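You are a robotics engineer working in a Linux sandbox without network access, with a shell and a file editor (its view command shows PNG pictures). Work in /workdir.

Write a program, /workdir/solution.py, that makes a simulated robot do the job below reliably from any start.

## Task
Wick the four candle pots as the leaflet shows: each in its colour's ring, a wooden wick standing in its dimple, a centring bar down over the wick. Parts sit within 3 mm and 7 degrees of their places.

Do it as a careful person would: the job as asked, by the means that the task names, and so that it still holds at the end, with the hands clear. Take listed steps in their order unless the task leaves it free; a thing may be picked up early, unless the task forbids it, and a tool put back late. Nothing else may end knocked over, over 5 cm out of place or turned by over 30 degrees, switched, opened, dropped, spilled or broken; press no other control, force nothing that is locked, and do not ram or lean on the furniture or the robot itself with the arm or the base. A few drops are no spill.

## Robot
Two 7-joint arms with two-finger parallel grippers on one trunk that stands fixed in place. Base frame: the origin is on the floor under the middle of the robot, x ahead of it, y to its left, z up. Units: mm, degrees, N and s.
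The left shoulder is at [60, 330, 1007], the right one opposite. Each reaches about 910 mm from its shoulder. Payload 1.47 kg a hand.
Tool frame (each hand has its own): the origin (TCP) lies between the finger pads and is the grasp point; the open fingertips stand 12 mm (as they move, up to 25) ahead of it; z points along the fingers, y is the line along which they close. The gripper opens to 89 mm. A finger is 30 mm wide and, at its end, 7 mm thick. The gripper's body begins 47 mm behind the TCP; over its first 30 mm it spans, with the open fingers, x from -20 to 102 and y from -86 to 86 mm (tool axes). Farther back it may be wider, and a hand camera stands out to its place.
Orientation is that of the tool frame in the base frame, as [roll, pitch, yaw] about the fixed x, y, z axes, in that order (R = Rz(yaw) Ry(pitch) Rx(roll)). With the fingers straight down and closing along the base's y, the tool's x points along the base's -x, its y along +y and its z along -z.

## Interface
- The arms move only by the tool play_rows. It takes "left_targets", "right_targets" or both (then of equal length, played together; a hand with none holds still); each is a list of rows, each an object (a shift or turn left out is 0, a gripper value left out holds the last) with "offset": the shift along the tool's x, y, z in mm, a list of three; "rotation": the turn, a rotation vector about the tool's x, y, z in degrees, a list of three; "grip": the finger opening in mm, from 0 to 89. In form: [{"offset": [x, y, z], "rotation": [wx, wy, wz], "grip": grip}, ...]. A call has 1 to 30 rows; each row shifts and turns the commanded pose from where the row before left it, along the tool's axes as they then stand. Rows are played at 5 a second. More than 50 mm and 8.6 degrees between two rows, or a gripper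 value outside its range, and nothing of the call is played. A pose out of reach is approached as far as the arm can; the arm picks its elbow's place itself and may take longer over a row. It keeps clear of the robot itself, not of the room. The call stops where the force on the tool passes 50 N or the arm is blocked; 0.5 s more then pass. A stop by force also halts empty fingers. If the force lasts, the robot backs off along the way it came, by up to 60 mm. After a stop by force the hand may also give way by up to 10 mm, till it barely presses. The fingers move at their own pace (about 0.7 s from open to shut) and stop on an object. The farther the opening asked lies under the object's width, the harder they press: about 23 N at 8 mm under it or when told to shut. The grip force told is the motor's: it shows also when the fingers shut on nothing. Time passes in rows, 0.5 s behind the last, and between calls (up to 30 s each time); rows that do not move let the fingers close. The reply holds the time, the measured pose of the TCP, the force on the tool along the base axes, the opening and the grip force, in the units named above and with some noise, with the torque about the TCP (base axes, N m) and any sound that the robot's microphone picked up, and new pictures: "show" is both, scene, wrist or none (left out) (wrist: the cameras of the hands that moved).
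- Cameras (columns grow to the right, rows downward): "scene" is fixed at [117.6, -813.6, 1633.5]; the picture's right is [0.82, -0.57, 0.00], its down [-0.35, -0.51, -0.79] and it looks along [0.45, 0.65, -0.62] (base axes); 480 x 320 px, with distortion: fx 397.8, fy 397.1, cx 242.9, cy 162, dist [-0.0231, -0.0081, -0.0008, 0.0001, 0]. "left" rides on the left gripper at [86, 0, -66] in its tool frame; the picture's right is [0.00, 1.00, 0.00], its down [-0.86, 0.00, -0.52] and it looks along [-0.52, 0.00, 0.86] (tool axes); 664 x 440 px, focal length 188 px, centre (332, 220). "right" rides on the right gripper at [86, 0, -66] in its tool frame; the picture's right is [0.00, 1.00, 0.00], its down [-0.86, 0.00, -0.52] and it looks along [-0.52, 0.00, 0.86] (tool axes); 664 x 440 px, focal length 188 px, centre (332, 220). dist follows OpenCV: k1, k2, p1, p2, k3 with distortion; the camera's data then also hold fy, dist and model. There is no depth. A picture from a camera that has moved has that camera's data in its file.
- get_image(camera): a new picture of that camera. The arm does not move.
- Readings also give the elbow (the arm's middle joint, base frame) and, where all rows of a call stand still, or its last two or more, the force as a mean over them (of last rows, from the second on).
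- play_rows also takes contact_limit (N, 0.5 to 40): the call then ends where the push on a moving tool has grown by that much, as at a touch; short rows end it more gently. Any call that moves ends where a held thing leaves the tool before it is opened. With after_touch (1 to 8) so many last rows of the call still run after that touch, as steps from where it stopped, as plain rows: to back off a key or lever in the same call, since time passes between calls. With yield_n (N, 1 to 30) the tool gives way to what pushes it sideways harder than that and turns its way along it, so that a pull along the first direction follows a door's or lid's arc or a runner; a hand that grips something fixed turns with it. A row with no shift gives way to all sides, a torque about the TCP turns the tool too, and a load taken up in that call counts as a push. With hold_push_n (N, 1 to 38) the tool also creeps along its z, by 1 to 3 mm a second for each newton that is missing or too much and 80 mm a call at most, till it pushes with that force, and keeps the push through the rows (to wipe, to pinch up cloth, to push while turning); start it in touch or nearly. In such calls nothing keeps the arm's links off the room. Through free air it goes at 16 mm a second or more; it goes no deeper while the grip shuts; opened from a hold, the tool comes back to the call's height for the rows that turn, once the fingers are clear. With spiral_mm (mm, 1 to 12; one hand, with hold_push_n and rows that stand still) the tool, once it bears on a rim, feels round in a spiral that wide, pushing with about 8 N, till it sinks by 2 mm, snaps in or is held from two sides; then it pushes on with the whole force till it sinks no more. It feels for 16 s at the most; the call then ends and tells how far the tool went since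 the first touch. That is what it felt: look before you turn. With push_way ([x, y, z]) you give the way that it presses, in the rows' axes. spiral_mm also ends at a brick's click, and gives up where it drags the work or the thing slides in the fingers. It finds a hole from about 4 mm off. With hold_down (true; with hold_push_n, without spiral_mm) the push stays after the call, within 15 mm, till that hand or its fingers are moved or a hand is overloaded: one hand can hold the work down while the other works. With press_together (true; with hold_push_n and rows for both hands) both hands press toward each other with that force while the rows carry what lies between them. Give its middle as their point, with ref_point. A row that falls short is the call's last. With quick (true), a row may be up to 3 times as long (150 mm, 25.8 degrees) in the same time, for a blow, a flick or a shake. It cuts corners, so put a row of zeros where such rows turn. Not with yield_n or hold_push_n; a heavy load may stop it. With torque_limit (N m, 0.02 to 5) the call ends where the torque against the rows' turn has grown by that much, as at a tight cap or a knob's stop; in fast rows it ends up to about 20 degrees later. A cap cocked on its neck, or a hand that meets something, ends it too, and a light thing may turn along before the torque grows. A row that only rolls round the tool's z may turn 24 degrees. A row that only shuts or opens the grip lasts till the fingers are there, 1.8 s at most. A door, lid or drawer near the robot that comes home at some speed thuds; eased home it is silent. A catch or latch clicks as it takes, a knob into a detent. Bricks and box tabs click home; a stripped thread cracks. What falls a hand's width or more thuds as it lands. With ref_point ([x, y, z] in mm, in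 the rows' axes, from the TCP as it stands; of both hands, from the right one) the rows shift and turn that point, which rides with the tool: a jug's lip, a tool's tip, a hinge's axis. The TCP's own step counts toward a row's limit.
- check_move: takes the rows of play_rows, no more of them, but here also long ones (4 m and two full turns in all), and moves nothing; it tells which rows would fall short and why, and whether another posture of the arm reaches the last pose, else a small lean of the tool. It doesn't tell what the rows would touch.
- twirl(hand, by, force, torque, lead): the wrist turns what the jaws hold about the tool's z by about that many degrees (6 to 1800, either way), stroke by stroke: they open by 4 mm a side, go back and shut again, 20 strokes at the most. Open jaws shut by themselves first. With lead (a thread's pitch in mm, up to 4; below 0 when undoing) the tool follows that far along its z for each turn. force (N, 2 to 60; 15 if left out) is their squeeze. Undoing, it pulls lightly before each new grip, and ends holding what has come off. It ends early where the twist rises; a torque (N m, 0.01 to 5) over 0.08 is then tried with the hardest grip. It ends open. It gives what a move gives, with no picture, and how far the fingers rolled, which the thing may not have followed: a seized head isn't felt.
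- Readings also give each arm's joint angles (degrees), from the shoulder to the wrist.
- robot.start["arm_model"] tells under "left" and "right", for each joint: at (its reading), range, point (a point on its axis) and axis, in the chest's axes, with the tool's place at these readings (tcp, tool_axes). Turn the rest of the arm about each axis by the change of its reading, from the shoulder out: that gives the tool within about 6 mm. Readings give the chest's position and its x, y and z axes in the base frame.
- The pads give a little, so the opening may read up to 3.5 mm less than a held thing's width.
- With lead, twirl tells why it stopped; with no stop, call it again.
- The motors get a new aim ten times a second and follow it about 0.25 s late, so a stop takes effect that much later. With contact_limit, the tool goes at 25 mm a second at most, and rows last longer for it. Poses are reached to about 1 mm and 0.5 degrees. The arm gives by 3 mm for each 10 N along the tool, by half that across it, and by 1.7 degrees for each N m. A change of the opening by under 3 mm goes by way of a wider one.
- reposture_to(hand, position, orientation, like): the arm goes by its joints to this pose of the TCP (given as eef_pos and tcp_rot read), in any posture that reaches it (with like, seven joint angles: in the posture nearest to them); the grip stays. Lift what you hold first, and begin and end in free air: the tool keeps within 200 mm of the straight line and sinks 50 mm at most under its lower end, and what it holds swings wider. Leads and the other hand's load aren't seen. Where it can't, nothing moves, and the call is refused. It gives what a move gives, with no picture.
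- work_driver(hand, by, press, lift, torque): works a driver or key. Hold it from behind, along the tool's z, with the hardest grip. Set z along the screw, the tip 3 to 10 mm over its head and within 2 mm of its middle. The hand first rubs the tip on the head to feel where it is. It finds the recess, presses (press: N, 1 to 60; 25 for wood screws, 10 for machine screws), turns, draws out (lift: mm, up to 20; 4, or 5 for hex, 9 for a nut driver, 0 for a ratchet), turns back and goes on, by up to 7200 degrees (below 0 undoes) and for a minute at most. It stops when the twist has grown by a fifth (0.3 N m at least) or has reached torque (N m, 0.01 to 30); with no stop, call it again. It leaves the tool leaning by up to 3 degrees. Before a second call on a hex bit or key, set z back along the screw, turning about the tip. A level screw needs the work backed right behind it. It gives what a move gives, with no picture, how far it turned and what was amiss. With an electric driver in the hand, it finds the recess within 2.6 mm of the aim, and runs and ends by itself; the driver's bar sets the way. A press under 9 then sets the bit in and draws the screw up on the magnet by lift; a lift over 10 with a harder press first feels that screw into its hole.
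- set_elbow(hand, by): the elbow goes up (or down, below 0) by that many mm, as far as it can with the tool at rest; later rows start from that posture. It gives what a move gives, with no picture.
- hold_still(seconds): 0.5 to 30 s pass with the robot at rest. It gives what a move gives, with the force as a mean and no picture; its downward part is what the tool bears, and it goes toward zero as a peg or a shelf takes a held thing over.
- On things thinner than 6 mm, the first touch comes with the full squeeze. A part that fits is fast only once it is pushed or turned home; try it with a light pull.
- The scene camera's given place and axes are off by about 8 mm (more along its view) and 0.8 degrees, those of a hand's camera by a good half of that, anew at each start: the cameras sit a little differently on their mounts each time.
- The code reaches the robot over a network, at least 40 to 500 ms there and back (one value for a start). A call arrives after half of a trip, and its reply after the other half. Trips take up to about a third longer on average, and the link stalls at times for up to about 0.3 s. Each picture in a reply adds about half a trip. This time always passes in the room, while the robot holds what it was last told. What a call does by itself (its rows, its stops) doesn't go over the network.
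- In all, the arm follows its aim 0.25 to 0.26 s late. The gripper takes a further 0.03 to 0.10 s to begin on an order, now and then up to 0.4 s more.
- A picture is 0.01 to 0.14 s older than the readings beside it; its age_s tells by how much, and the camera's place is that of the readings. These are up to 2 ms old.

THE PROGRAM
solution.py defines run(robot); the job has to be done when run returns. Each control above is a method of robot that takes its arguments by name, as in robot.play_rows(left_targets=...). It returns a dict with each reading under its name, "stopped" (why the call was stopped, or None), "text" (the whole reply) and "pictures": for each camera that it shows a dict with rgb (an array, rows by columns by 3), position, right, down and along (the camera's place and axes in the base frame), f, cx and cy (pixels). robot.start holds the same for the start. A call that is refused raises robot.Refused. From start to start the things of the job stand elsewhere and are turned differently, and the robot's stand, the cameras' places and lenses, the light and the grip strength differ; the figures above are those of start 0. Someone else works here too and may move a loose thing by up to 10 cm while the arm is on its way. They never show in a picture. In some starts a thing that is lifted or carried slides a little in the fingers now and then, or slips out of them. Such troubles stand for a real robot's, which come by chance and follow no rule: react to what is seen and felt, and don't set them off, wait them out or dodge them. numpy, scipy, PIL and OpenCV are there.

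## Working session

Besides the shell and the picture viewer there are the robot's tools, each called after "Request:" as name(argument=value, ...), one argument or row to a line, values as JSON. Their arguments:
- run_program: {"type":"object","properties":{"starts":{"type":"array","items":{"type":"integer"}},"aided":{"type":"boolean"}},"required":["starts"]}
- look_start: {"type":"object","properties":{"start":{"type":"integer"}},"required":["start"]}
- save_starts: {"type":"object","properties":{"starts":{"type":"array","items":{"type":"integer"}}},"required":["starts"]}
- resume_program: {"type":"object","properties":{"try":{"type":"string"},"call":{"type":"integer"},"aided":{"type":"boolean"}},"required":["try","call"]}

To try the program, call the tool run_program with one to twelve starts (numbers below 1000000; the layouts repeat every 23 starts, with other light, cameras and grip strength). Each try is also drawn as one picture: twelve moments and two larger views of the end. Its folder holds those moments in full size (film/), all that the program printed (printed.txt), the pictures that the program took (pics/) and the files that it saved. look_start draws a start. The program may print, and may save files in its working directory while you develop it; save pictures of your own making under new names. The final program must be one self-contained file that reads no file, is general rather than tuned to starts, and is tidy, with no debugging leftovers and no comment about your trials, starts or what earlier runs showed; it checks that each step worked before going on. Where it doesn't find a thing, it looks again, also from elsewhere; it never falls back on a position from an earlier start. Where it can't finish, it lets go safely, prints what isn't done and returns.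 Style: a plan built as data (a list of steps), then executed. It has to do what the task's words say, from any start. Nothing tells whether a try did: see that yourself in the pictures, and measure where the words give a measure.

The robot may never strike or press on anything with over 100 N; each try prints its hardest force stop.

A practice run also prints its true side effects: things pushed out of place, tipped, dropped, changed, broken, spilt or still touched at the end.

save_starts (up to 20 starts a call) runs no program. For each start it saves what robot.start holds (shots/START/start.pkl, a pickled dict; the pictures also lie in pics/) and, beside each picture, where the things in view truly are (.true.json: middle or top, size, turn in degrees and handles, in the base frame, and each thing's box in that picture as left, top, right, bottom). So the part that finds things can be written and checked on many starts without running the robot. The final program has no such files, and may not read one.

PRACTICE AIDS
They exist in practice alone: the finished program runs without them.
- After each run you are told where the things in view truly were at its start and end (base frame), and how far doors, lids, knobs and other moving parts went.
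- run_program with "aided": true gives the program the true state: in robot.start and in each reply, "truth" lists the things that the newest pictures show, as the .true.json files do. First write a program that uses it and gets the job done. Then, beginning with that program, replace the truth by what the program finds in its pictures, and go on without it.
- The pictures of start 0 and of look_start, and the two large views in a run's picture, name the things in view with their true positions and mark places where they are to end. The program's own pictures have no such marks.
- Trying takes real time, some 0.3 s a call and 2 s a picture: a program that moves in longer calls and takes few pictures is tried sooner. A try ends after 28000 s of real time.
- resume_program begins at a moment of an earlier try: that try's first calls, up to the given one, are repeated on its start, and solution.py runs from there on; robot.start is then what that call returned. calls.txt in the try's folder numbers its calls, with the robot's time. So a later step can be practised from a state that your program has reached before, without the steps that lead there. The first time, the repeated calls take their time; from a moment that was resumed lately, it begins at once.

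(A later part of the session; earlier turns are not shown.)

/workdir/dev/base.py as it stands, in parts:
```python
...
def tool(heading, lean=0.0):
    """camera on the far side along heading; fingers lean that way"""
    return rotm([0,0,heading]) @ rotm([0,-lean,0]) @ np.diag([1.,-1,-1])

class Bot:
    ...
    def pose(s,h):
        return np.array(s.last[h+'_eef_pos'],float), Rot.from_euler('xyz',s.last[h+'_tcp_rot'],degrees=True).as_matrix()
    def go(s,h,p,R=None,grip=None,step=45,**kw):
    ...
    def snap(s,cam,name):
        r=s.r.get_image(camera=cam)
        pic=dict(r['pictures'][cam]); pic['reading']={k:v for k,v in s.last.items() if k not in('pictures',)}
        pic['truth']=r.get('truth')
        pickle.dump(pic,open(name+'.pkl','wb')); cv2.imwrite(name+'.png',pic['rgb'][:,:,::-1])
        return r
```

View /workdir/m.png

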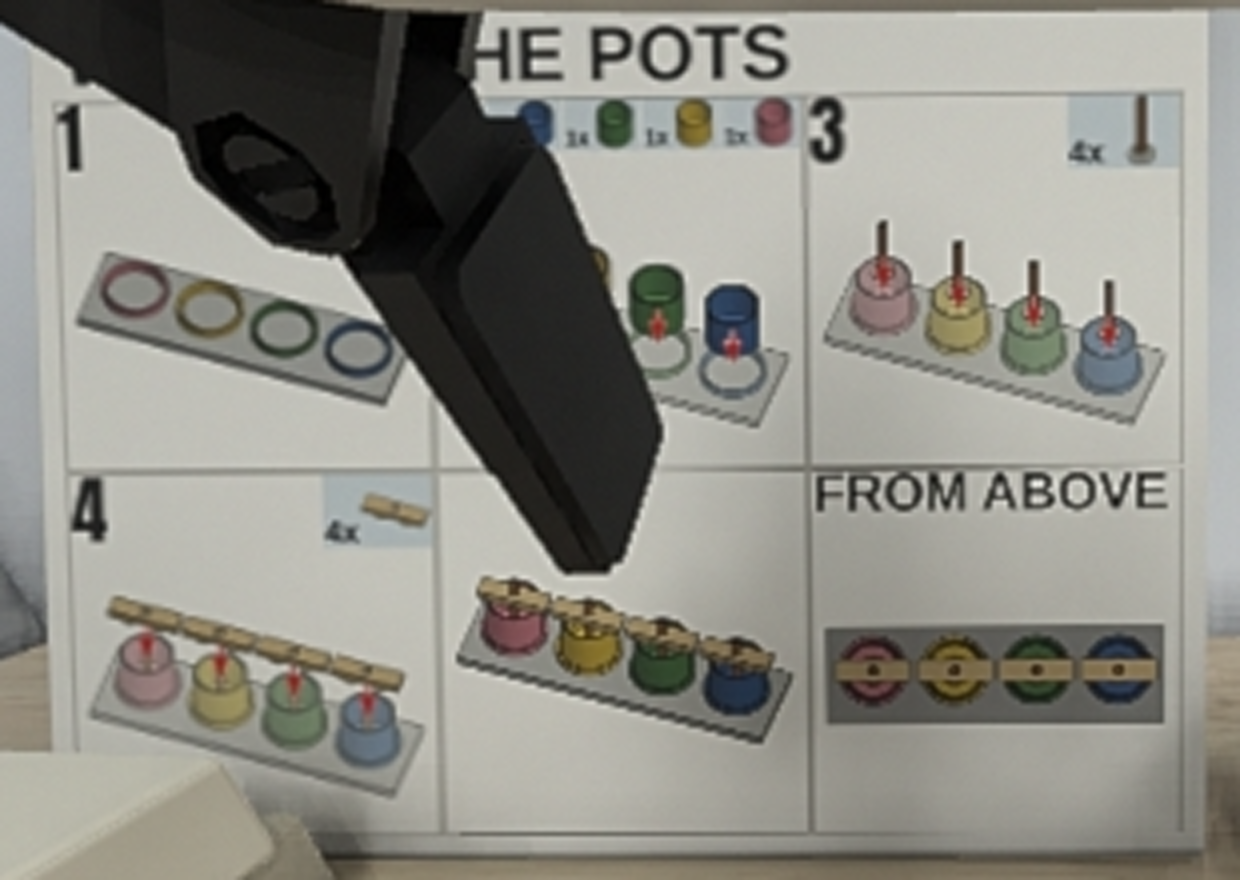

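View /workdir/m2.png

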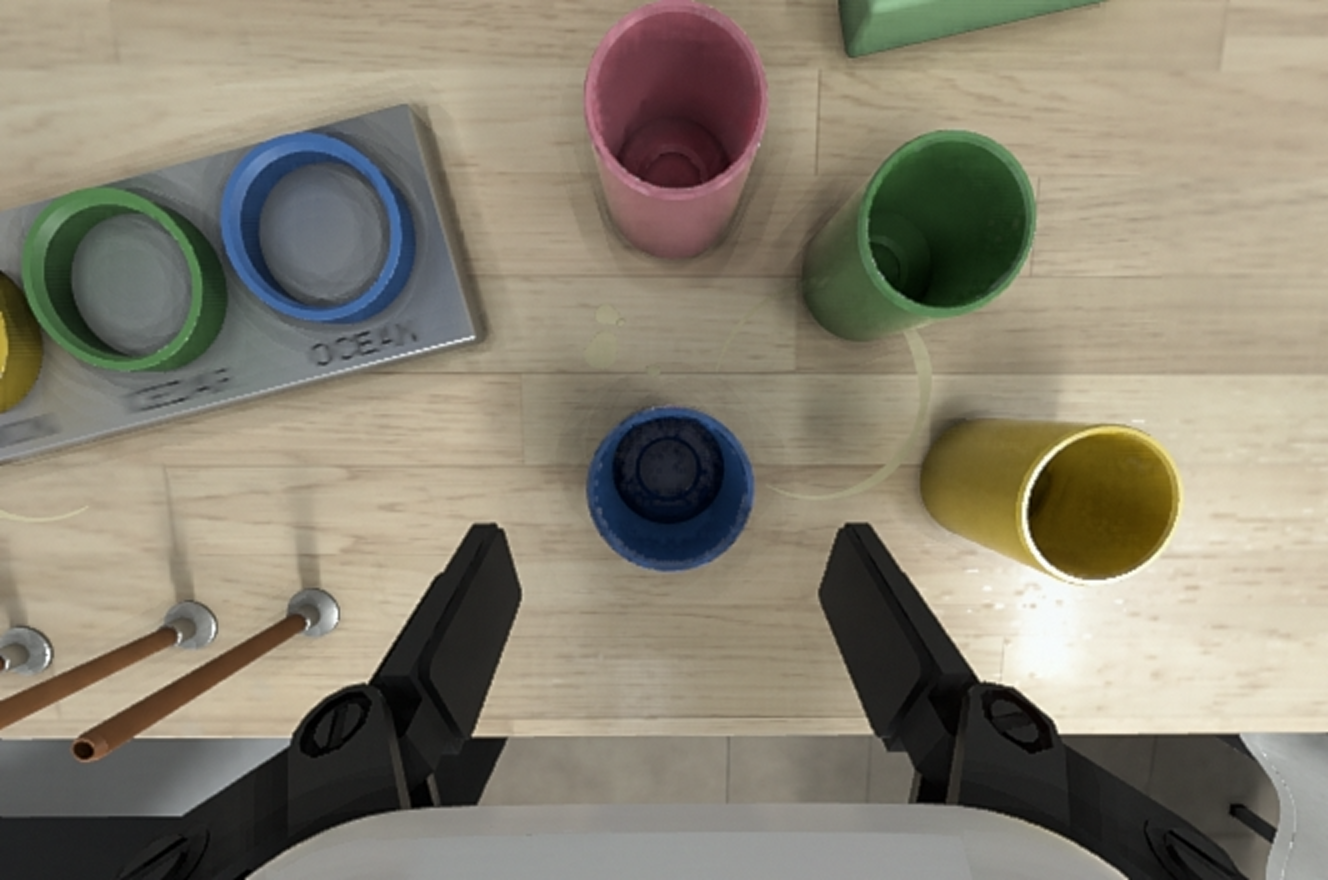

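```bash
cd /workdir; cat > dev/reach.py <<'E'
import json, numpy as np
S={'L':np.array([60,330,1007.]),'R':np.array([60,-330,1007.])}
def dist(h,p,z):
    d=np.array(p)-247*z-S[h]; a=d@z; r=np.linalg.norm(d-a*z); return np.hypot(a,r-76)
def layout(s):
    T={}
    for c in ('scene','right','left'):
        for t in json.load(open(f'/workdir/shots/{s}/pics/000_{c}.true.json'))['things']:
            T[(t['name'],tuple(t['centre']))]=t
    return list(T.values())
def zdir(head,lean):
    h,l=np.radians([head,lean]); return np.array([np.cos(h)*np.sin(l),np.sin(h)*np.sin(l),-np.cos(l)])
if __name__=='__main__':
  for s in range(23):
    T=layout(s); rack=[t for t in T if 'rack' in t['name']][0]
    a=np.radians(rack['yaw']); u=np.array([np.cos(a),np.sin(a)]); n=np.array([-u[1],u[0]])
    out=''
    for k in range(4):
        c=np.array(rack['centre'][:2])+u*(k-1.5)*80+n*6
        for h,head in (('R',rack['yaw']+180),('R',rack['yaw']),('L',rack['yaw'])):
            ds=[]
            for l in range(0,55,5):
                z=zdir(head,l); hd=np.array([np.cos(np.radians(head)),np.sin(np.radians(head)),0])
                tip=np.array([*c,998.])-hd*10
                ds.append(dist(h,tip-20*z,z))
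            ok=[l for l,d in zip(range(0,55,5),ds) if d<643]
            out+=f' {h}{"+" if head>0 else "-"}{min(ok) if ok else "x%d"%min(ds):<4}'
        out+=' |'
    print(s,rack['yaw'],out)
    out=''
    for t in T:
        if 'bar' in t['name']:
            out+=str(t['centre'][:2])
            for h in 'RL':
                ok=[l for l in range(0,55,5) if dist(h,np.array([*t['centre'][:2],940.])-20*zdir(t['yaw'],l),zdir(t['yaw'],l))<643]
                out+=f' {h}{min(ok) if ok else "x"}'
    print('     ',out)
E
python3 dev/reach.py
```

```text
0 -76.0  R+5    R-x650 L-10   | R+0    R-0    L-25   | R+0    R-0    L-40   | R+0    R-0    L-x663 |
      [536.0, 27.0] R0 L0[620.0, 169.0] R20 L0[550.0, 86.0] R0 L0[689.0, 82.0] R15 L0
1 -101.0  R+20   R-x702 L-x662 | R+5    R-x662 L-x668 | R+0    R-0    L-x683 | R+0    R-0    L-x706 |
      [540.0, 48.0] R0 L0[553.0, 180.0] R5 L0[708.0, 90.0] R25 L5[547.0, 129.0] R0 L0
2 -87.0  R+5    R-x656 L-20   | R+0    R-0    L-30   | R+0    R-0    L-50   | R+0    R-0    L-x676 |
      [577.0, 54.0] R0 L0[540.0, 173.0] R5 L0[677.0, 73.0] R20 L0[667.0, 172.0] R35 L0
3 -85.0  R+25   R-x683 L-20   | R+15   R-x659 L-35   | R+0    R-x644 L-50   | R+0    R-0    L-x683 |
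      [547.0, 48.0] R0 L0[635.0, 196.0] R35 L0[727.0, 78.0] R25 L10[596.0, 130.0] R5 L0
4 -85.0  R+0    R-x647 L-15   | R+0    R-0    L-25   | R+0    R-0    L-40   | R+0    R-0    L-x664 |
      [571.0, 70.0] R0 L0[600.0, 192.0] R25 L0[670.0, 82.0] R20 L0[769.0, 62.0] Rx L15
5 -78.0  R+30   R-x674 L-20   | R+40   R-x661 L-35   | R+x655 R-x655 L-50   | R+x661 R-40   L-x693 |
      [554.0, 49.0] R0 L0[542.0, 150.0] R0 L0[678.0, 67.0] R15 L0[654.0, 141.0] R20 L0
6 -76.0  R+20   R-x660 L-15   | R+15   R-x648 L-30   | R+x645 R-x643 L-45   | R+x653 R-15   L-x680 |
      [551.0, 57.0] R0 L0[588.0, 170.0] R15 L0[664.0, 77.0] R10 L0[666.0, 131.0] R20 L0
7 -63.0  R+x652 R-x649 L-10   | R+x660 R-25   L-30   | R+x677 R-30   L-45   | R+x701 R-35   L-x692 |
      [555.0, 50.0] R0 L0[635.0, 195.0] R20 L0[670.0, 58.0] R10 L0[578.0, 116.0] R0 L0
8 -90.0  R+5    R-x656 L-10   | R+0    R-0    L-25   | R+0    R-0    L-35   | R+0    R-0    L-x644 |
      [545.0, 25.0] R0 L0[667.0, 182.0] R30 L0[668.0, 89.0] R15 L0[556.0, 158.0] R5 L0
9 -86.0  R+10   R-x658 L-20   | R+0    R-0    L-35   | R+0    R-0    L-x643 | R+0    R-0    L-x689 |
      [564.0, 76.0] R0 L0[568.0, 153.0] R5 L0[694.0, 80.0] R20 L0[708.0, 41.0] R15 L5
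10 -106.0  R+20   R-x709 L-x698 | R+5    R-x665 L-x698 | R+0    R-0    L-x707 | R+0    R-0    L-x724 |
      [560.0, 70.0] R0 L0[607.0, 195.0] R40 L0[716.0, 82.0] R25 L5[606.0, 120.0] R10 L0
11 -84.0  R+15   R-x668 L-15   | R+0    R-x645 L-30   | R+0    R-0    L-45   | R+0    R-0    L-x671 |
      [554.0, 25.0] R0 L0[545.0, 131.0] R0 L0[715.0, 80.0] R35 L5[657.0, 168.0] R25 L0
12 -76.0  R+15   R-x656 L-15   | R+10   R-x646 L-30   | R+x645 R-10   L-50   | R+x654 R-15   L-x688 |
      [563.0, 88.0] R0 L0[654.0, 197.0] Rx L0[778.0, 72.0] R35 L20[619.0, 137.0] R15 L0
13 -84.0  R+5    R-x656 L-15   | R+0    R-0    L-30   | R+0    R-0    L-45   | R+0    R-0    L-x675 |
      [559.0, 52.0] R0 L0[554.0, 96.0] R0 L0[801.0, -36.0] R25 Lx[597.0, 163.0] R10 L0
14 -81.0  R+15   R-x666 L-15   | R+5    R-x647 L-30   | R+0    R-0    L-45   | R+0    R-0    L-x672 |
      [542.0, 28.0] R0 L0[572.0, 138.0] R5 L0[664.0, 78.0] R20 L0[666.0, 131.0] R20 L0
15 -85.0  R+35   R-x696 L-30   | R+30   R-x674 L-45   | R+30   R-x659 L-x659 | R+x653 R-x653 L-x703 |
      [554.0, 31.0] R0 L0[542.0, 103.0] R0 L0[677.0, 81.0] R20 L0[638.0, 139.0] R15 L0
16 -102.0  R+20   R-x698 L-x663 | R+5    R-x657 L-x668 | R+0    R-0    L-x681 | R+0    R-0    L-x704 |
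      [576.0, 69.0] R0 L0[668.0, 189.0] R35 L0[762.0, 89.0] R35 L15[617.0, 126.0] R25 L0
17 -104.0  R+20   R-x701 L-x684 | R+5    R-x660 L-x688 | R+0    R-0    L-x700 | R+0    R-0    L-x720 |
      [542.0, 75.0] R0 L0[548.0, 122.0] R0 L0[738.0, 73.0] R50 L10[635.0, 74.0] R5 L0
18 -86.0  R+10   R-x667 L-10   | R+0    R-0    L-25   | R+0    R-0    L-40   | R+0    R-0    L-x655 |
      [541.0, 35.0] R0 L0[548.0, 161.0] R5 L0[617.0, 89.0] R5 L0[669.0, 153.0] R25 L0
19 -96.0  R+20   R-x695 L-45   | R+10   R-x661 L-x648 | R+0    R-0    L-x670 | R+0    R-0    L-x701 |
      [550.0, 41.0] R0 L0[584.0, 179.0] R15 L0[730.0, 52.0] R25 L10[643.0, 118.0] R25 L0
20 -84.0  R+20   R-x668 L-25   | R+5    R-x649 L-40   | R+0    R-0    L-x657 | R+0    R-0    L-x706 |
      [661.0, 25.0] R5 L0[573.0, 183.0] R15 L0[561.0, 88.0] R0 L0[666.0, 73.0] R15 L0
21 -111.0  R+25   R-x722 L-x728 | R+10   R-x673 L-x720 | R+0    R-0    L-x721 | R+0    R-0    L-x730 |
      [564.0, 85.0] R0 L0[650.0, 190.0] R35 L0[689.0, 88.0] R20 L0[617.0, 143.0] R15 L0
22 -98.0  R+25   R-x709 L-x667 | R+15   R-x674 L-x678 | R+0    R-x645 L-x698 | R+0    R-0    L-x726 |
      [582.0, 20.0] R0 L0[551.0, 161.0] R5 L0[566.0, 97.0] R0 L0[684.0, 79.0] R20 L0
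```

```bash
cd /workdir; cat dev/base.py > solution.py; cat >> solution.py <<'E'
def run(robot):
    b=Bot(robot)
    def still(h):
        b.last=robot.hold_still(seconds=0.5); print('  still',b.last[h+'_eef_pos'],b.last[h+'_tcp_rot'],b.last[h+'_wrist_force'],b.last[h+'_gripper_width'])
    b.go('right',[500,-200,1150],tool(90,0))
    b.go('right',[600,-200,1100],tool(0,25)); still('right'); still('right')
    k=0
    for p,hd,l in [([620,-160,1060],0,30),([680,-200,1040],60,30),([660,-100,1040],-50,20),([600,-150,1030],0,5),([680,-150,1030],10,45),([600,-200,1080],90,20),([600,-160,1080],-90,10)]:
        b.go('right',p,tool(hd,l)); still('right'); b.snap('right','cr%d'%k); k+=1
    # fingertip length
    b.go('right',[560,-310,1050],tool(90,0))
    for g in (88,60,40,20,8,0):
        b.go('right',[560,-310,950],tool(90,0),grip=g)
        b.snap('right','fing%d'%g)
        b.go('right',[560,-310,915],step=3,contact_limit=3); still('right')
    print(b.last['text'])
    b.go('right',[560,-310,1000],tool(0,0),grip=0)
    for g,l in ((0,15),(0,30),(0,45),(20,30)):
        b.go('right',[560,-310,950],tool(0,l),grip=g)
        b.go('right',[560,-310,915],step=3,contact_limit=3); still('right')
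    b.go('right',[560,-310,1050],tool(0,25),grip=88)
    for k,(x,y) in enumerate([(620,-395),(739,-397),(614,-539)]):
        b.go('right',[x-45,y,1050],tool(0,30))
        b.go('right',[x-45,y,1005],tool(0,30)); b.snap('right','pot%d'%k)
        b.go('right',[x-45,y,1050],tool(0,30))
    b.go('right',[500,-450,1150],tool(0,30))
    b.go('left',[450,150,1150],tool(270,0))
    b.go('left',[550,100,1100],tool(0,25))
    b.snap('left','bars')
    b.go('left',[650,82,980],tool(32,30)); b.snap('left','bar0')
    b.go('left',[660,90,945],tool(-58,0),grip=89); b.snap('left','bar1')
    b.go('left',[660,90,1050],tool(32,30),grip=50)
    b.go('left',[689,82,990],tool(32,30)); b.snap('left','bar2')
    c=np.array([689,82,917.]); R=tool(32,30)
    b.go('left',c+[0,0,30]-R[:,2]*17,R); b.snap('left','bar3')
    b.go('left',c+[0,0,4]-R[:,2]*17,R,step=5,contact_limit=3); b.snap('left','bar4')
    b.go('left',b.pose('left')[0],grip=12); b.snap('left','bar5')
    b.go('left',[660,90,1100],R); b.snap('left','bar6')
    b.go('left',[600,0,1150],tool(0,0)); b.snap('left','bar7')
    b.go('right',[600,-200,1120],tool(-90,-50))
    b.go('right',[600,-100,1140],tool(-90,-50)); b.snap('right','side0')
    b.go('right',[600,-80,1100],tool(-90,-70)); b.snap('right','side1')
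E
```

```text
(no output)
```

Request:
run_program(
  starts=[0],
  aided=true,
)

```text
start 0: the program ran to its end; ended at 167 s after 102 calls; force stops 0; side effects: pot bar is still touched; picture: runs/005_start0/film.png
truly, at the start (base frame, mm): pouring rack middle [681.0, -144.0, 920.0], turned -76.0 degrees; pink candle pot middle [739.0, -397.0, 935.0], turned -99.0 degrees; wooden wick middle [544.0, -17.0, 946.0], turned -84.0 degrees; centring bar middle [536.0, 27.0, 917.0], turned 1.0 degrees; yellow candle pot middle [614.0, -539.0, 935.0], turned -66.0 degrees; wooden wick middle [531.0, -89.0, 946.0], turned -90.0 degrees; centring bar middle [620.0, 169.0, 917.0], turned -3.0 degrees; green candle pot middle [704.0, -481.0, 935.0], turned -95.0 degrees; wooden wick middle [544.0, -169.0, 946.0], turned -122.0 degrees; centring bar middle [550.0, 86.0, 917.0], turned -3.0 degrees; blue candle pot middle [620.0, -395.0, 935.0], turned -118.0 degrees; wooden wick middle [550.0, -227.0, 946.0], turned -75.0 degrees; centring bar middle [689.0, 82.0, 917.0], turned 32.0 degrees
truly, at the end (base frame, mm): pouring rack middle [681.0, -144.0, 920.0], turned -76.0 degrees; pink candle pot middle [739.0, -397.0, 935.0], turned -99.0 degrees; wooden wick middle [544.0, -17.0, 946.0], turned -84.0 degrees; centring bar middle [536.0, 27.0, 917.0], turned 1.0 degrees; yellow candle pot middle [614.0, -539.0, 935.0], turned -66.0 degrees; wooden wick middle [531.0, -89.0, 946.0], turned -90.0 degrees; centring bar middle [620.0, 169.0, 917.0], turned -3.0 degrees; green candle pot middle [704.0, -481.0, 935.0], turned -95.0 degrees; wooden wick middle [544.0, -169.0, 946.0], turned -122.0 degrees; centring bar middle [550.0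, 86.0, 917.0], turned -3.0 degrees; blue candle pot middle [620.0, -395.0, 935.0], turned -118.0 degrees; wooden wick middle [550.0, -227.0, 946.0], turned -75.0 degrees; centring bar middle [616.0, 25.0, 1111.0], turned 9.0 degrees; soy wax slab middle [803.0, 256.0, 964.0], turned -93.0 degrees; candle wick middle [887.0, -216.0, 973.0], turned 30.0 degrees; candle wick middle [902.0, -198.0, 973.0], turned -10.0 degrees
truly, parts that move: top wax counter drawer slides from 0 (shut) to 475 (open) mm: 0 at the start, 0 to 0 on the way, 0 at the end
t [ 569. -539. 1005.] err [ 0.5 -0.6  0.6] [-0.09 -0.2   0.05] F [0.7, 1.3, 1.0] w 87.6 0.0 None [6.0, -3.1, -30.8, 124.2, 20.3, 32.4, -40.0]
go right [ 569. -539. 1050.] err [-0.7 -0.7 -1.4] [0.  0.1 0. ] F [-0.1, -0.2, -0.2] w 87.6 0.1 None [5.2, -5.8, -30.1, 119.6, 15.2, 39.1, -35.1]
go right [ 500. -450. 1150.] err [ 0.1 -0.3  0.3] [-0.09  0.   -0.05] F [0.0, 0.3, -0.9] w 87.6 0.0 None [5.9, -27.3, -19.6, 122.6, -2.5, 54.0, -12.9]
go left [ 450.  150. 1150.] err [ 0.1 -0.6  0.6] [0.1 0.  0.1] F [0.1, 0.7, 0.6] w 88.8 0.1 None [9.0, -7.5, 14.4, 94.6, 1.8, 92.7, -66.6]
go left [ 550.  100. 1100.] err [ 0.1 -0.4 -1.7] [-0.09 -0.1  -0.04] F [0.6, 0.1, -0.3] w 88.8 0.1 None [3.3, -5.5, 24.9, 109.0, -11.5, 54.2, 33.4]
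go left [650.  82. 980.] err [-1.2  0.6  0. ] [ 0.22  0.14 -0.05] F [-0.1, 0.3, -0.5] w 88.8 0.2 None [13.0, 24.1, 22.0, 90.9, -42.3, 59.8, 83.9]
go left [660.  90. 945.] err [ 0.9 -0.3  1.5] [-0.39 -0.13 -0.  ] F [-0.6, 1.2, 0.1] w 88.8 0.0 None [-2.8, 43.5, 40.9, 67.0, -27.1, 78.4, -23.0]
go left [ 660.   90. 1050.] err [ 0.4 -0.1  0.1] [ 0.09 -0.3   0.05] F [0.6, -0.5, 0.2] w 49.8 0.1 None [11.7, 23.3, 24.0, 81.6, -39.8, 67.8, 77.6]
go left [689.  82. 990.] err [ 0.4  0.3 -1.1] [ 0.01  0.48 -0.05] F [0.8, 0.4, 0.1] w 49.8 0.0 None [13.3, 31.5, 21.9, 78.9, -42.6, 63.7, 79.8]
go left [681.8  77.5 961.7] err [-1.1  0.1 -0.5] [ 0.09 -0.3  -0.05] F [0.1, 0.3, -1.0] w 49.8 0.0 None [12.0, 31.4, 23.6, 83.9, -46.0, 60.3, 84.3]
go left [681.8  77.5 935.7] err [-0.1  0.2  1.8] [ 0.02  0.13 -0.05] F [0.3, 1.3, 1.5] w 49.8 0.0 None [12.2, 32.9, 22.8, 85.1, -46.9, 58.2, 85.8]
go left [681.7  77.7 937.5] err [-0.8 -1.1  2. ] [-0.09 -0.18 -0.1 ] F [-1.2, 0.0, 5.0] w 20.0 22.9 None [12.2, 32.7, 22.9, 85.1, -46.8, 58.1, 85.8]
go left [ 660.   90. 1100.] err [ 1.9  0.9 -4.1] [0.19 0.35 0.2 ] F [0.8, 0.0, -0.4] w 20.0 23.2 None [13.1, 24.6, 24.4, 72.5, -38.6, 75.4, 73.5]
go left [ 600.    0. 1150.] err [ 15.6  24.3 -14.3] [ 2.1  -7.97  8.59] F [0.2, -0.2, -0.4] w 20.0 23.2 None [26.3, 47.4, 25.5, 20.7, -27.3, 108.5, 41.9]
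go right [ 600. -200. 1120.] err [-0.5  0.7 -0.6] [-0.2   0.13 -0.05] F [0.4, -0.3, -0.5] w 87.6 0.1 None [5.6, 13.3, -13.5, 87.9, 52.3, 89.1, 76.7]
go right [ 600. -100. 1140.] err [-0.5  0.   0.4] [ 0.3  -0.19  0.17] F [-0.5, 0.5, -0.4] w 87.6 0.1 None [12.7, 12.7, -8.6, 86.6, 52.9, 81.1, 85.1]
go right [ 600.  -80. 1100.] err [ 0.3 -1.2  0.7] [-0.1   0.03 -0.21] F [-0.1, -0.6, 0.3] w 87.6 0.1 None [8.7, 14.7, -6.3, 98.9, 74.0, 80.3, 68.4]
```

```bash
cd /workdir/runs/005_start0; head -95 printed.txt | cut -c1-190; python3 -c "
import cv2,numpy as np
r=lambda n:cv2.imread(n+'.png')
cv2.imwrite('/workdir/m.png',np.vstack([np.hstack([r('bar0'),r('bar1')]),np.hstack([r('bar3'),r('bar5')]),np.hstack([r('side0'),r('side1')])]))
cv2.imwrite('/workdir/m2.png',np.vstack([np.hstack([r('pot0'),r('pot1')]),np.hstack([r('pot2'),r('fing20')]),np.hstack([r('cr1'),r('cr5')])]))"
```

```text
go right [ 500. -200. 1150.] err [ 0.4 -0.5 -1.2] [-0.1  0.1 -0.1] F [-0.3, -0.3, -0.7] w 88.5 0.0 None [28.9, -1.5, -12.2, 88.5, -0.4, 93.0, -73.2]
go right [ 600. -200. 1100.] err [-0.1  0.3  1.7] [ 0.27 -0.2   0.13] F [0.8, -0.3, 0.7] w 88.5 0.1 None [23.7, -3.8, -7.7, 107.9, -8.8, 51.7, 19.8]
  still [599.5, -199.4, 1101.6] [-179.7, -25.2, 0.2] [0.5, -1.6, -0.3] 88.5
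  still [599.5, -199.3, 1101.5] [-179.7, -25.2, 0.2] [1.2, 0.0, -0.1] 88.5
go right [ 620. -160. 1060.] err [0.6 0.  0. ] [-0.17  0.3  -0.4 ] F [0.5, -0.4, 0.7] w 88.5 0.1 None [25.0, 1.0, -5.5, 111.2, -15.0, 40.7, 28.9]
  still [620.5, -159.9, 1059.6] [179.9, -29.7, -0.2] [-1.2, -0.2, -0.7] 88.5
go right [ 680. -200. 1040.] err [-0.1  0.3 -0.2] [-0.09 -0.35  0.2 ] F [-0.9, 0.0, -1.0] w 88.5 0.2 None [8.1, 17.1, -4.2, 91.0, 30.8, 57.7, -69.5]
  still [679.8, -199.7, 1039.8] [179.6, -30.1, 60.3] [-0.1, -0.2, 0.3] 88.5
go right [ 660. -100. 1040.] err [-0.4 -0.1  0.3] [-0.02 -0.14 -0.27] F [-0.6, -0.7, 0.9] w 88.5 0.0 None [43.4, 32.3, -24.1, 66.8, -6.8, 77.4, 74.8]
  still [659.9, -100.3, 1040.1] [180.0, -20.0, -50.2] [0.2, -0.4, 0.4] 88.5
go right [ 600. -150. 1030.] err [-0.2 -0.8 -0.3] [-0.1   0.1   0.09] F [0.9, -0.4, -0.8] w 88.5 0.0 None [32.1, 14.6, -15.3, 90.0, 2.3, 71.3, 16.7]
  still [599.9, -150.6, 1029.8] [179.9, -4.9, 0.1] [-0.7, -0.2, 1.4] 88.5
go right [ 680. -150. 1030.] err [0.  0.8 0.8] [0.14 0.02 0.14] F [0.6, 0.5, 0.4] w 88.5 0.1 None [32.6, 8.8, -17.1, 117.0, -10.9, 10.0, 16.5]
  still [680.7, -149.4, 1030.6] [-179.7, -45.0, 10.0] [-0.5, 0.2, 0.1] 88.5
go right [ 600. -200. 1080.] err [-1.  -0.4 -0.2] [-0.1  -0.09 -0.13] F [1.1, -0.5, 0.0] w 88.5 0.0 None [8.9, 12.5, -4.2, 85.4, 21.0, 80.8, -88.2]
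  still [598.8, -200.4, 1080.0] [-180.0, -19.9, 89.8] [-0.2, 0.5, -0.3] 88.5
go right [ 600. -160. 1080.] err [0.7 0.7 0.1] [ 0.   -0.1   0.22] F [-0.8, 0.8, 0.5] w 88.5 0.0 None [29.5, 22.8, -11.1, 68.7, -5.2, 92.0, 108.9]
  still [600.8, -159.2, 1079.9] [-179.9, -10.0, -89.9] [0.0, 0.2, -0.2] 88.5
go right [ 560. -310. 1050.] err [-0.4 -0.9  0.2] [ 0.1 -0.  -0.1] F [-0.4, 0.5, -0.6] w 88.5 0.0 None [8.5, 4.0, -6.6, 98.5, 0.6, 77.5, -88.2]
go right [ 560. -310.  950.] err [-0.6  0.2  1.1] [-0.2 -0.1  0.3] F [0.5, 0.2, -0.2] w 88.5 0.1 None [8.3, 6.6, -6.2, 111.8, 0.6, 61.6, -88.4]
go right [ 560. -310.  915.] err [-0.5  0.5  7.3] [-0.   0.1 -0. ] F [0.5, -0.1, 0.5] w 88.5 0.0 stopped in row 12 (right hand): the force on the tool changed by as much as was asked; the co
  still [559.5, -309.5, 922.3] [-180.0, 0.2, 90.3] [0.3, 0.2, -0.4] 88.5
go right [ 560. -310.  950.] err [ 0.  -0.9 -0.4] [ 0.1  0.1 -0.3] F [0.1, 0.1, -0.2] w 59.8 0.0 None [7.9, 6.8, -6.0, 111.7, 0.9, 61.6, -88.3]
go right [ 560. -310.  915.] err [ 0.7  0.3 16.2] [0. 0. 0.] F [-0.2, -0.4, -0.2] w 59.8 0.6 stopped in row 9 (right hand): the force on the tool changed by as much as was asked; the command
  still [560.8, -309.7, 931.3] [-179.9, -0.1, 89.7] [-0.1, -0.3, 0.3] 59.8
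go right [ 560. -310.  950.] err [-0.4 -0.5  0.1] [ 0.1  0.1 -0.3] F [-0.5, 0.3, 0.5] w 39.9 0.1 None [7.8, 6.7, -5.9, 111.8, 0.9, 61.6, -88.2]
go right [ 560. -310.  915.] err [ 0.5  0.4 19.2] [-0.  -0.1  0.5] F [-0.4, 0.4, 0.4] w 39.9 0.1 stopped in row 7 (right hand): the force on the tool changed by as much as was asked; the com
  still [560.5, -309.6, 934.2] [180.0, -0.1, 90.2] [0.3, 0.4, -0.6] 39.9
go right [ 560. -310.  950.] err [-0.7 -0.3 -1. ] [ 0.1  0.1 -0.2] F [-0.4, -0.8, -0.4] w 20.0 0.1 None [7.7, 6.7, -5.7, 111.9, 0.9, 61.5, -88.1]
go right [ 560. -310.  915.] err [ 0.  -0.3 20.4] [0. 0. 0.] F [0.3, -0.2, 0.3] w 20.0 0.0 stopped in row 7 (right hand): the force on the tool changed by as much as was asked; the commanded
  still [560.0, -310.3, 935.4] [-179.9, -0.1, 89.8] [0.7, 0.2, -0.3] 20.0
go right [ 560. -310.  950.] err [-0.7 -0.3  0. ] [-0.2 -0.3  0.3] F [0.2, -0.1, 0.0] w 8.1 0.0 None [7.7, 6.4, -5.5, 112.3, 0.5, 61.1, -88.3]
go right [ 560. -310.  915.] err [-0.2  0.1 20.1] [-0.   0.1 -0. ] F [-0.3, 0.0, 0.5] w 8.1 0.1 stopped in row 7 (right hand): the force on the tool changed by as much as was asked; the comm
  still [559.8, -309.9, 935.1] [179.7, 0.2, 90.3] [-0.1, -0.1, 0.3] 8.1
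go right [ 560. -310.  950.] err [-0.2  0.   0. ] [ 0.1  0.2 -0.3] F [0.0, -0.9, 0.6] w 0.2 18.7 None [7.5, 6.8, -5.5, 111.6, 0.9, 61.8, -88.1]
go right [ 560. -310.  915.] err [-0.2 -0.5 19.5] [0.  0.  0.1] F [0.0, 0.2, -0.2] w 0.2 18.7 stopped in row 7 (right hand): the force on the tool changed by as much as was asked; the comman
  still [559.8, -310.5, 934.5] [-179.8, -0.1, 89.8] [-0.8, 0.5, 0.3] 0.2
time: 84.1
left_eef_pos: [341.6, 191.7, 1188.4]
left_tcp_rot: [-180.0, 0.0, -180.0]
left_wrist_force: [0.2, 0.4, -0.8]
left_mean force: [0.14, -0.01, -0.05]
left_ft_torque: [-0.01, 0.0, 0.03]
left_gripper_width: 88.8
left_finger_force: 0.0
left_joint angles: [20.9, -26.5, 3.5, 105.2, 1.6, 101.2, -155.7]
left_elbow: [-20.4, 355.8, 1294.5]
right_eef_pos: [559.8, -310.5, 934.5]
right_tcp_rot: [-179.8, -0.1, 89.8]
right_wrist_force: [-0.8, 0.5, 0.3]
right_mean force: [-0.06, -0.04, 0.28]
right_ft_torque: [0.01, -0.01, 0.02]
right_gripper_width: 0.2
right_finger_force: 18.7
right_joint angles: [7.4, 7.8, -5.4, 113.1, 1.0, 59.4, -88.2]
right_elbow: [151.8, -323.9, 1287.7]
chest position: [0.0, 0.0, 1007.1]
chest axes: [[1.0, 0.0, 0.0], [0.0, 1.0, 0.0], [0.0, 0.0, 1.0]]
go right [ 560. -310. 1000.] err [0.  0.2 0.5] [-0.3  0.   0. ] F [-0.2, 1.1, -0.7] w 0.2 19.2 None [10.9, 4.8, -8.8, 105.7, 0.4, 69.6, 2.0]
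go right [ 560. -310.  950.] err [1.  0.9 1.2] [ 0.19 -0.   -0.05] F [0.2, 0.8, 1.0] w 0.2 18.5 None [11.0, -2.7, -8.4, 127.5, -1.3, 40.1, 3.5]
go right [ 560. -310.  915.] err [ 0.1  0.4 22.3] [ 0.1  -0.   -0.07] F [-1.4, 0.0, 0.5] w 0.2 18.5 stopped in row 7 (right hand): the force on the tool changed by as much as was asked; the 
  still [560.2, -309.6, 937.3] [-179.7, -15.1, -0.1] [-0.8, -0.2, 0.7] 0.2
go right [ 560. -310.  950.] err [-0.7  0.2 -0.1] [-0.17  0.1  -0.1 ] F [0.1, -0.3, -0.7] w 0.2 18.7 None [9.5, -8.5, -7.4, 141.7, -7.7, 16.9, 8.6]
go right [ 560. -310.  915.] err [ 0.   0.  23.6] [0. 0. 0.] F [-0.8, 0.5, 0.7] w 0.2 18.6 stopped in row 6 (right hand): the force on the tool changed by as much as was asked; the commanded
  still [559.9, -310.0, 938.6] [179.8, -29.9, 0.0] [0.5, 0.4, 0.3] 0.2
go right [ 560. -310.  950.] err [-0.5 -0.6 -0.9] [-0.14  0.1  -0.04] F [-0.2, -0.9, -0.1] w 0.2 19.1 None [-22.1, -8.5, 18.6, 151.4, -28.2, -9.4, 27.2]
go right [ 560. -310.  915.] err [ 0.6 -0.6 22.8] [0. 0. 0.] F [-0.7, 0.5, 0.2] w 0.2 19.1 stopped in row 6 (right hand): the force on the tool changed by as much as was asked; the commanded
  still [559.9, -310.1, 937.7] [179.8, -44.9, 0.1] [-0.5, 0.3, 0.2] 0.2
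go right [ 560. -310.  950.] err [0.  0.1 0.3] [ 0.09 -0.2   0.15] F [0.4, -0.1, -0.3] w 20.0 0.0 None [17.7, -8.8, -15.9, 141.7, -10.1, 16.7, 10.1]
go right [ 560. -310.  915.] err [ 0.1 -0.1 24.3] [0. 0. 0.] F [-0.7, -1.4, 0.6] w 20.0 0.0 stopped in row 6 (right hand): the force on the tool changed by as much as was asked; the commande
  still [560.2, -310.0, 939.3] [-179.9, -30.2, 0.1] [-0.6, -0.3, 0.3] 20.0
go right [ 560. -310. 1050.] err [-0.6 -0.1  0.8] [-0.   0.1  0.2] F [0.1, 0.6, 0.2] w 87.6 0.0 None [18.3, -14.3, -14.5, 126.5, -7.2, 42.5, 7.5]
go right [ 575. -395. 1050.] err [ 0.7 -0.3  0. ] [-0.  0. -0.] F [-0.2, 0.3, 0.0] w 87.6 0.1 None [15.9, -13.3, -23.0, 127.8, -2.1, 34.7, -6.4]
go right [ 575. -395. 1005.] err [-0.1 -0.4 -1. ] [-0.  -0.1 -0.1] F [-0.7, 0.5, -0.6] w 87.6 0.1 None [16.2, -10.7, -23.8, 133.3, -0.4, 26.6, -8.0]
go right [ 575. -395. 1050.] err [-0.3  0.4  0.5] [-0.  -0.1 -0.1] F [0.8, 0.4, 1.2] w 87.6 0.0 None [15.3, -13.6, -22.2, 128.1, -2.3, 34.7, -6.0]
go right [ 694. -397. 1050.] err [-0.8 -0.3 -0.6] [0.  0.2 0. ] F [0.7, -0.1, -0.4] w 87.6 0.1 None [15.2, 10.9, -23.8, 102.4, 12.7, 38.5, -15.0]
go right [ 694. -397. 1005.] err [0.5 0.8 0.9] [ 0.09 -0.1  -0.05] F [-0.4, -0.2, 0.0] w 87.6 0.1 None [14.4, 13.1, -22.5, 106.9, 15.6, 31.8, -17.2]
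go right [ 694. -397. 1050.] err [ 0.7 -0.2 -2.3] [ 0.09  0.1  -0.05] F [0.1, 0.2, -0.6] w 87.6 0.0 None [14.6, 11.1, -23.2, 102.3, 12.8, 38.2, -15.0]
go right [ 569. -539. 1050.] err [-0.1  0.9  2.1] [ 0.09 -0.   -0.05] F [0.3, 0.0, -0.4] w 87.6 0.1 None [5.5, -6.0, -30.3, 119.3, 14.8, 39.5, -34.5]
go right [ 569. -539. 1005.] err [ 0.5 -0.6  0.6] [-0.09 -0.2   0.05] F [0.7, 1.3, 1.0] w 87.6 0.0 None [6.0, -3.1, -30.8, 124.2, 20.3, 32.4, -40.0]
go right [ 569. -539. 1050.] err [-0.7 -0.7 -1.4] [0.  0.1 0. ] F [-0.1, -0.2, -0.2] w 87.6 0.1 None [5.2, -5.8, -30.1, 119.6, 15.2, 39.1, -35.1]
go right [ 500. -450. 1150.] err [ 0.1 -0.3  0.3] [-0.09  0.   -0.05] F [0.0, 0.3, -0.9] w 87.6 0.0 None [5.9, -27.3, -19.6, 122.6, -2.5, 54.0, -12.9]
go left [ 450.  150. 1150.] err [ 0.1 -0.6  0.6] [0.1 0.  0.1] F [0.1, 0.7, 0.6] w 88.8 0.1 None [9.0, -7.5, 14.4, 94.6, 1.8, 92.7, -66.6]
go left [ 550.  100. 1100.] err [ 0.1 -0.4 -1.7] [-0.09 -0.1  -0.04] F [0.6, 0.1, -0.3] w 88.8 0.1 None [3.3, -5.5, 24.9, 109.0, -11.5, 54.2, 33.4]
go left [650.  82. 980.] err [-1.2  0.6  0. ] [ 0.22  0.14 -0.05] F [-0.1, 0.3, -0.5] w 88.8 0.2 None [13.0, 24.1, 22.0, 90.9, -42.3, 59.8, 83.9]
go left [660.  90. 945.] err [ 0.9 -0.3  1.5] [-0.39 -0.13 -0.  ] F [-0.6, 1.2, 0.1] w 88.8 0.0 None [-2.8, 43.5, 40.9, 67.0, -27.1, 78.4, -23.0]
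go left [ 660.   90. 1050.] err [ 0.4 -0.1  0.1] [ 0.09 -0.3   0.05] F [0.6, -0.5, 0.2] w 49.8 0.1 None [11.7, 23.3, 24.0, 81.6, -39.8, 67.8, 77.6]
go left [689.  82. 990.] err [ 0.4  0.3 -1.1] [ 0.01  0.48 -0.05] F [0.8, 0.4, 0.1] w 49.8 0.0 None [13.3, 31.5, 21.9, 78.9, -42.6, 63.7, 79.8]
go left [681.8  77.5 961.7] err [-1.1  0.1 -0.5] [ 0.09 -0.3  -0.05] F [0.1, 0.3, -1.0] w 49.8 0.0 None [12.0, 31.4, 23.6, 83.9, -46.0, 60.3, 84.3]
go left [681.8  77.5 935.7] err [-0.1  0.2  1.8] [ 0.02  0.13 -0.05] F [0.3, 1.3, 1.5] w 49.8 0.0 None [12.2, 32.9, 22.8, 85.1, -46.9, 58.2, 85.8]
go left [681.7  77.7 937.5] err [-0.8 -1.1  2. ] [-0.09 -0.18 -0.1 ] F [-1.2, 0.0, 5.0] w 20.0 22.9 None [12.2, 32.7, 22.9, 85.1, -46.8, 58.1, 85.8]
go left [ 660.   90. 1100.] err [ 1.9  0.9 -4.1] [0.19 0.35 0.2 ] F [0.8, 0.0, -0.4] w 20.0 23.2 None [13.1, 24.6, 24.4, 72.5, -38.6, 75.4, 73.5]
go left [ 600.    0. 1150.] err [ 15.6  24.3 -14.3] [ 2.1  -7.97  8.59] F [0.2, -0.2, -0.4] w 20.0 23.2 None [26.3, 47.4, 25.5, 20.7, -27.3, 108.5, 41.9]
go right [ 600. -200. 1120.] err [-0.5  0.7 -0.6] [-0.2   0.13 -0.05] F [0.4, -0.3, -0.5] w 87.6 0.1 None [5.6, 13.3, -13.5, 87.9, 52.3, 89.1, 76.7]
go right [ 600. -100. 1140.] err [-0.5  0.   0.4] [ 0.3  -0.19  0.17] F [-0.5, 0.5, -0.4] w 87.6 0.1 None [12.7, 12.7, -8.6, 86.6, 52.9, 81.1, 85.1]
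```

View /workdir/m.png

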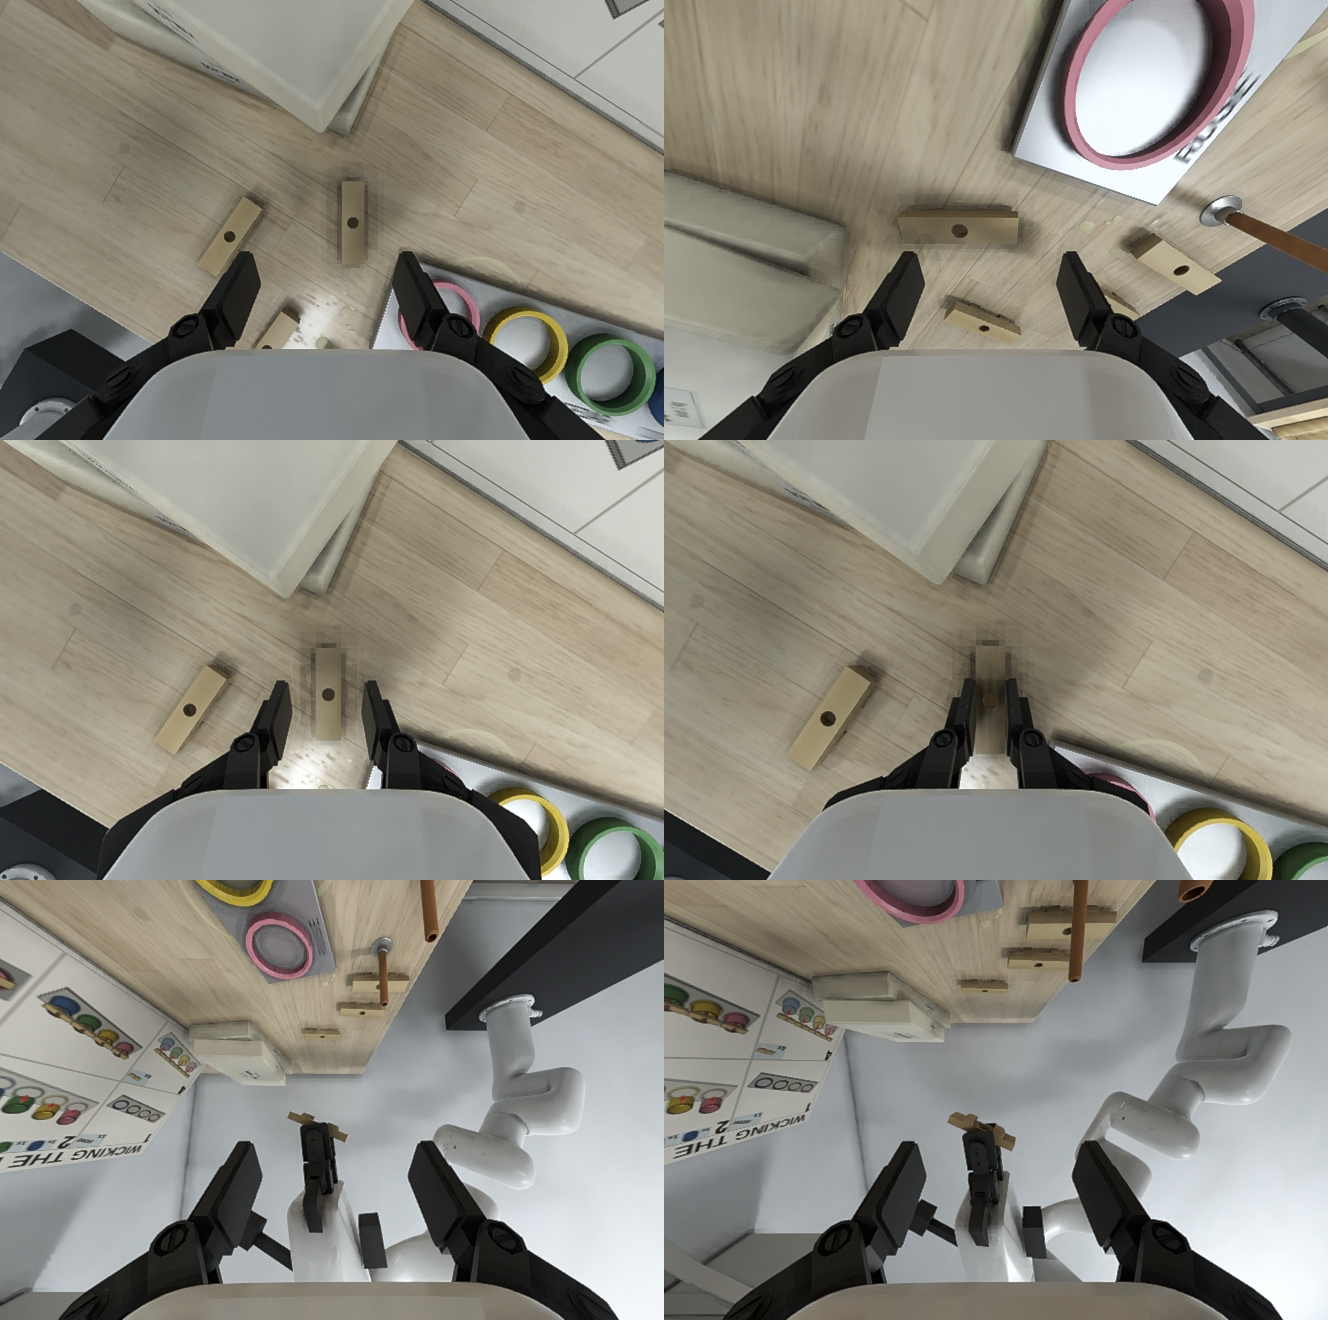

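View /workdir/m2.png

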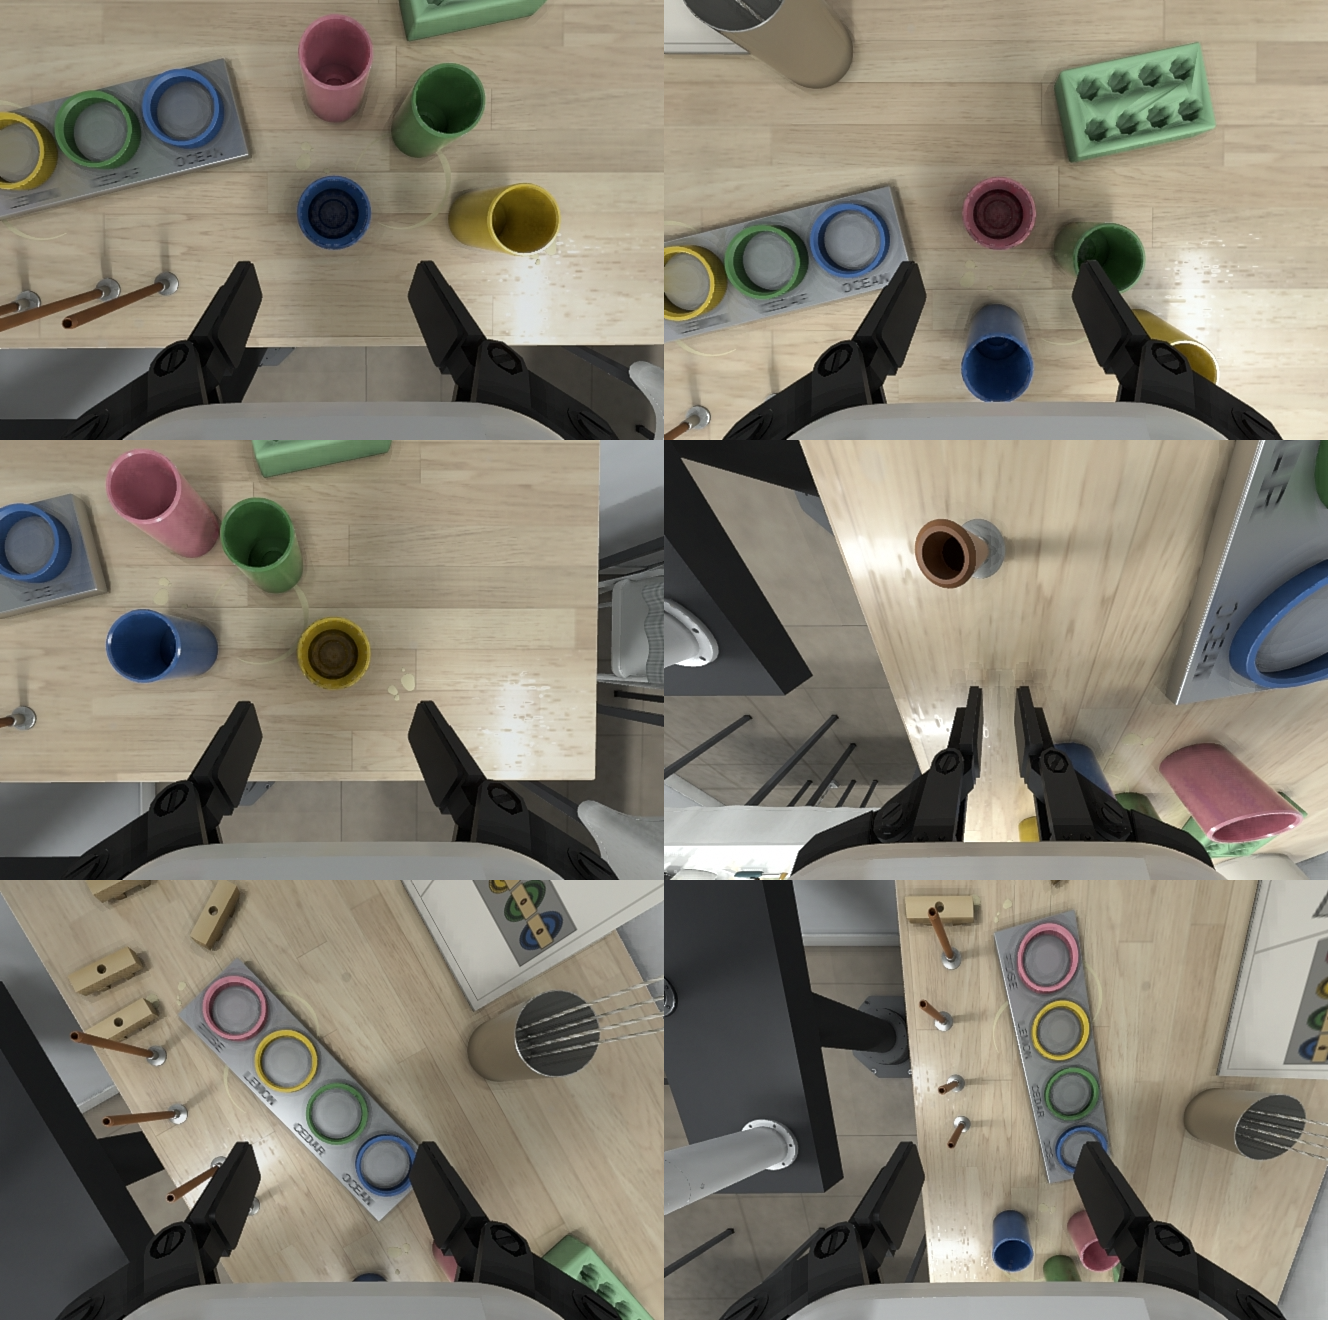

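```bash
cd /workdir/runs/005_start0; python3 -c "
import cv2,numpy as np
r=lambda n:cv2.imread(n+'.png')
z=lambda a,f:cv2.resize(a,None,fx=f,fy=f,interpolation=cv2.INTER_CUBIC)
a=z(r('side1')[220:290,270:370],7); b=z(r('side1')[10:120,290:470],5)[:490]
c=z(r('bar5')[190:340,280:380],5); d=z(r('bar6')[190:340,280:380],5); e=z(r('bar7')[190:340,280:380],5)
top=np.hstack([a,b]); bot=np.hstack([c,d,e]); bot=np.pad(bot,((0,0),(0,top.shape[1]-bot.shape[1]),(0,0)))
cv2.imwrite('/workdir/m.png',np.vstack([top,bot]))
"; ls film; cd /workdir; python3 -c "
import cv2,numpy as np,pickle
o=[]
for s in (1,3,9,11):
    a=pickle.load(open(f'shots/{s}/start.pkl','rb'))['pictures']['scene']['rgb'][:,:,::-1][0:160,0:200]; o.append(cv2.resize(a,None,fx=3,fy=3,interpolation=cv2.INTER_CUBIC))
cv2.imwrite('m2.png',np.vstack([np.hstack(o[:2]),np.hstack(o[2:])]))"
```

```text
00_0s.png
01_12s.png
02_27s.png
03_49s.png
04_60s.png
05_72s.png
06_83s.png
07_96s.png
08_109s.png
09_133s.png
10_152s.png
11_167s.png
```

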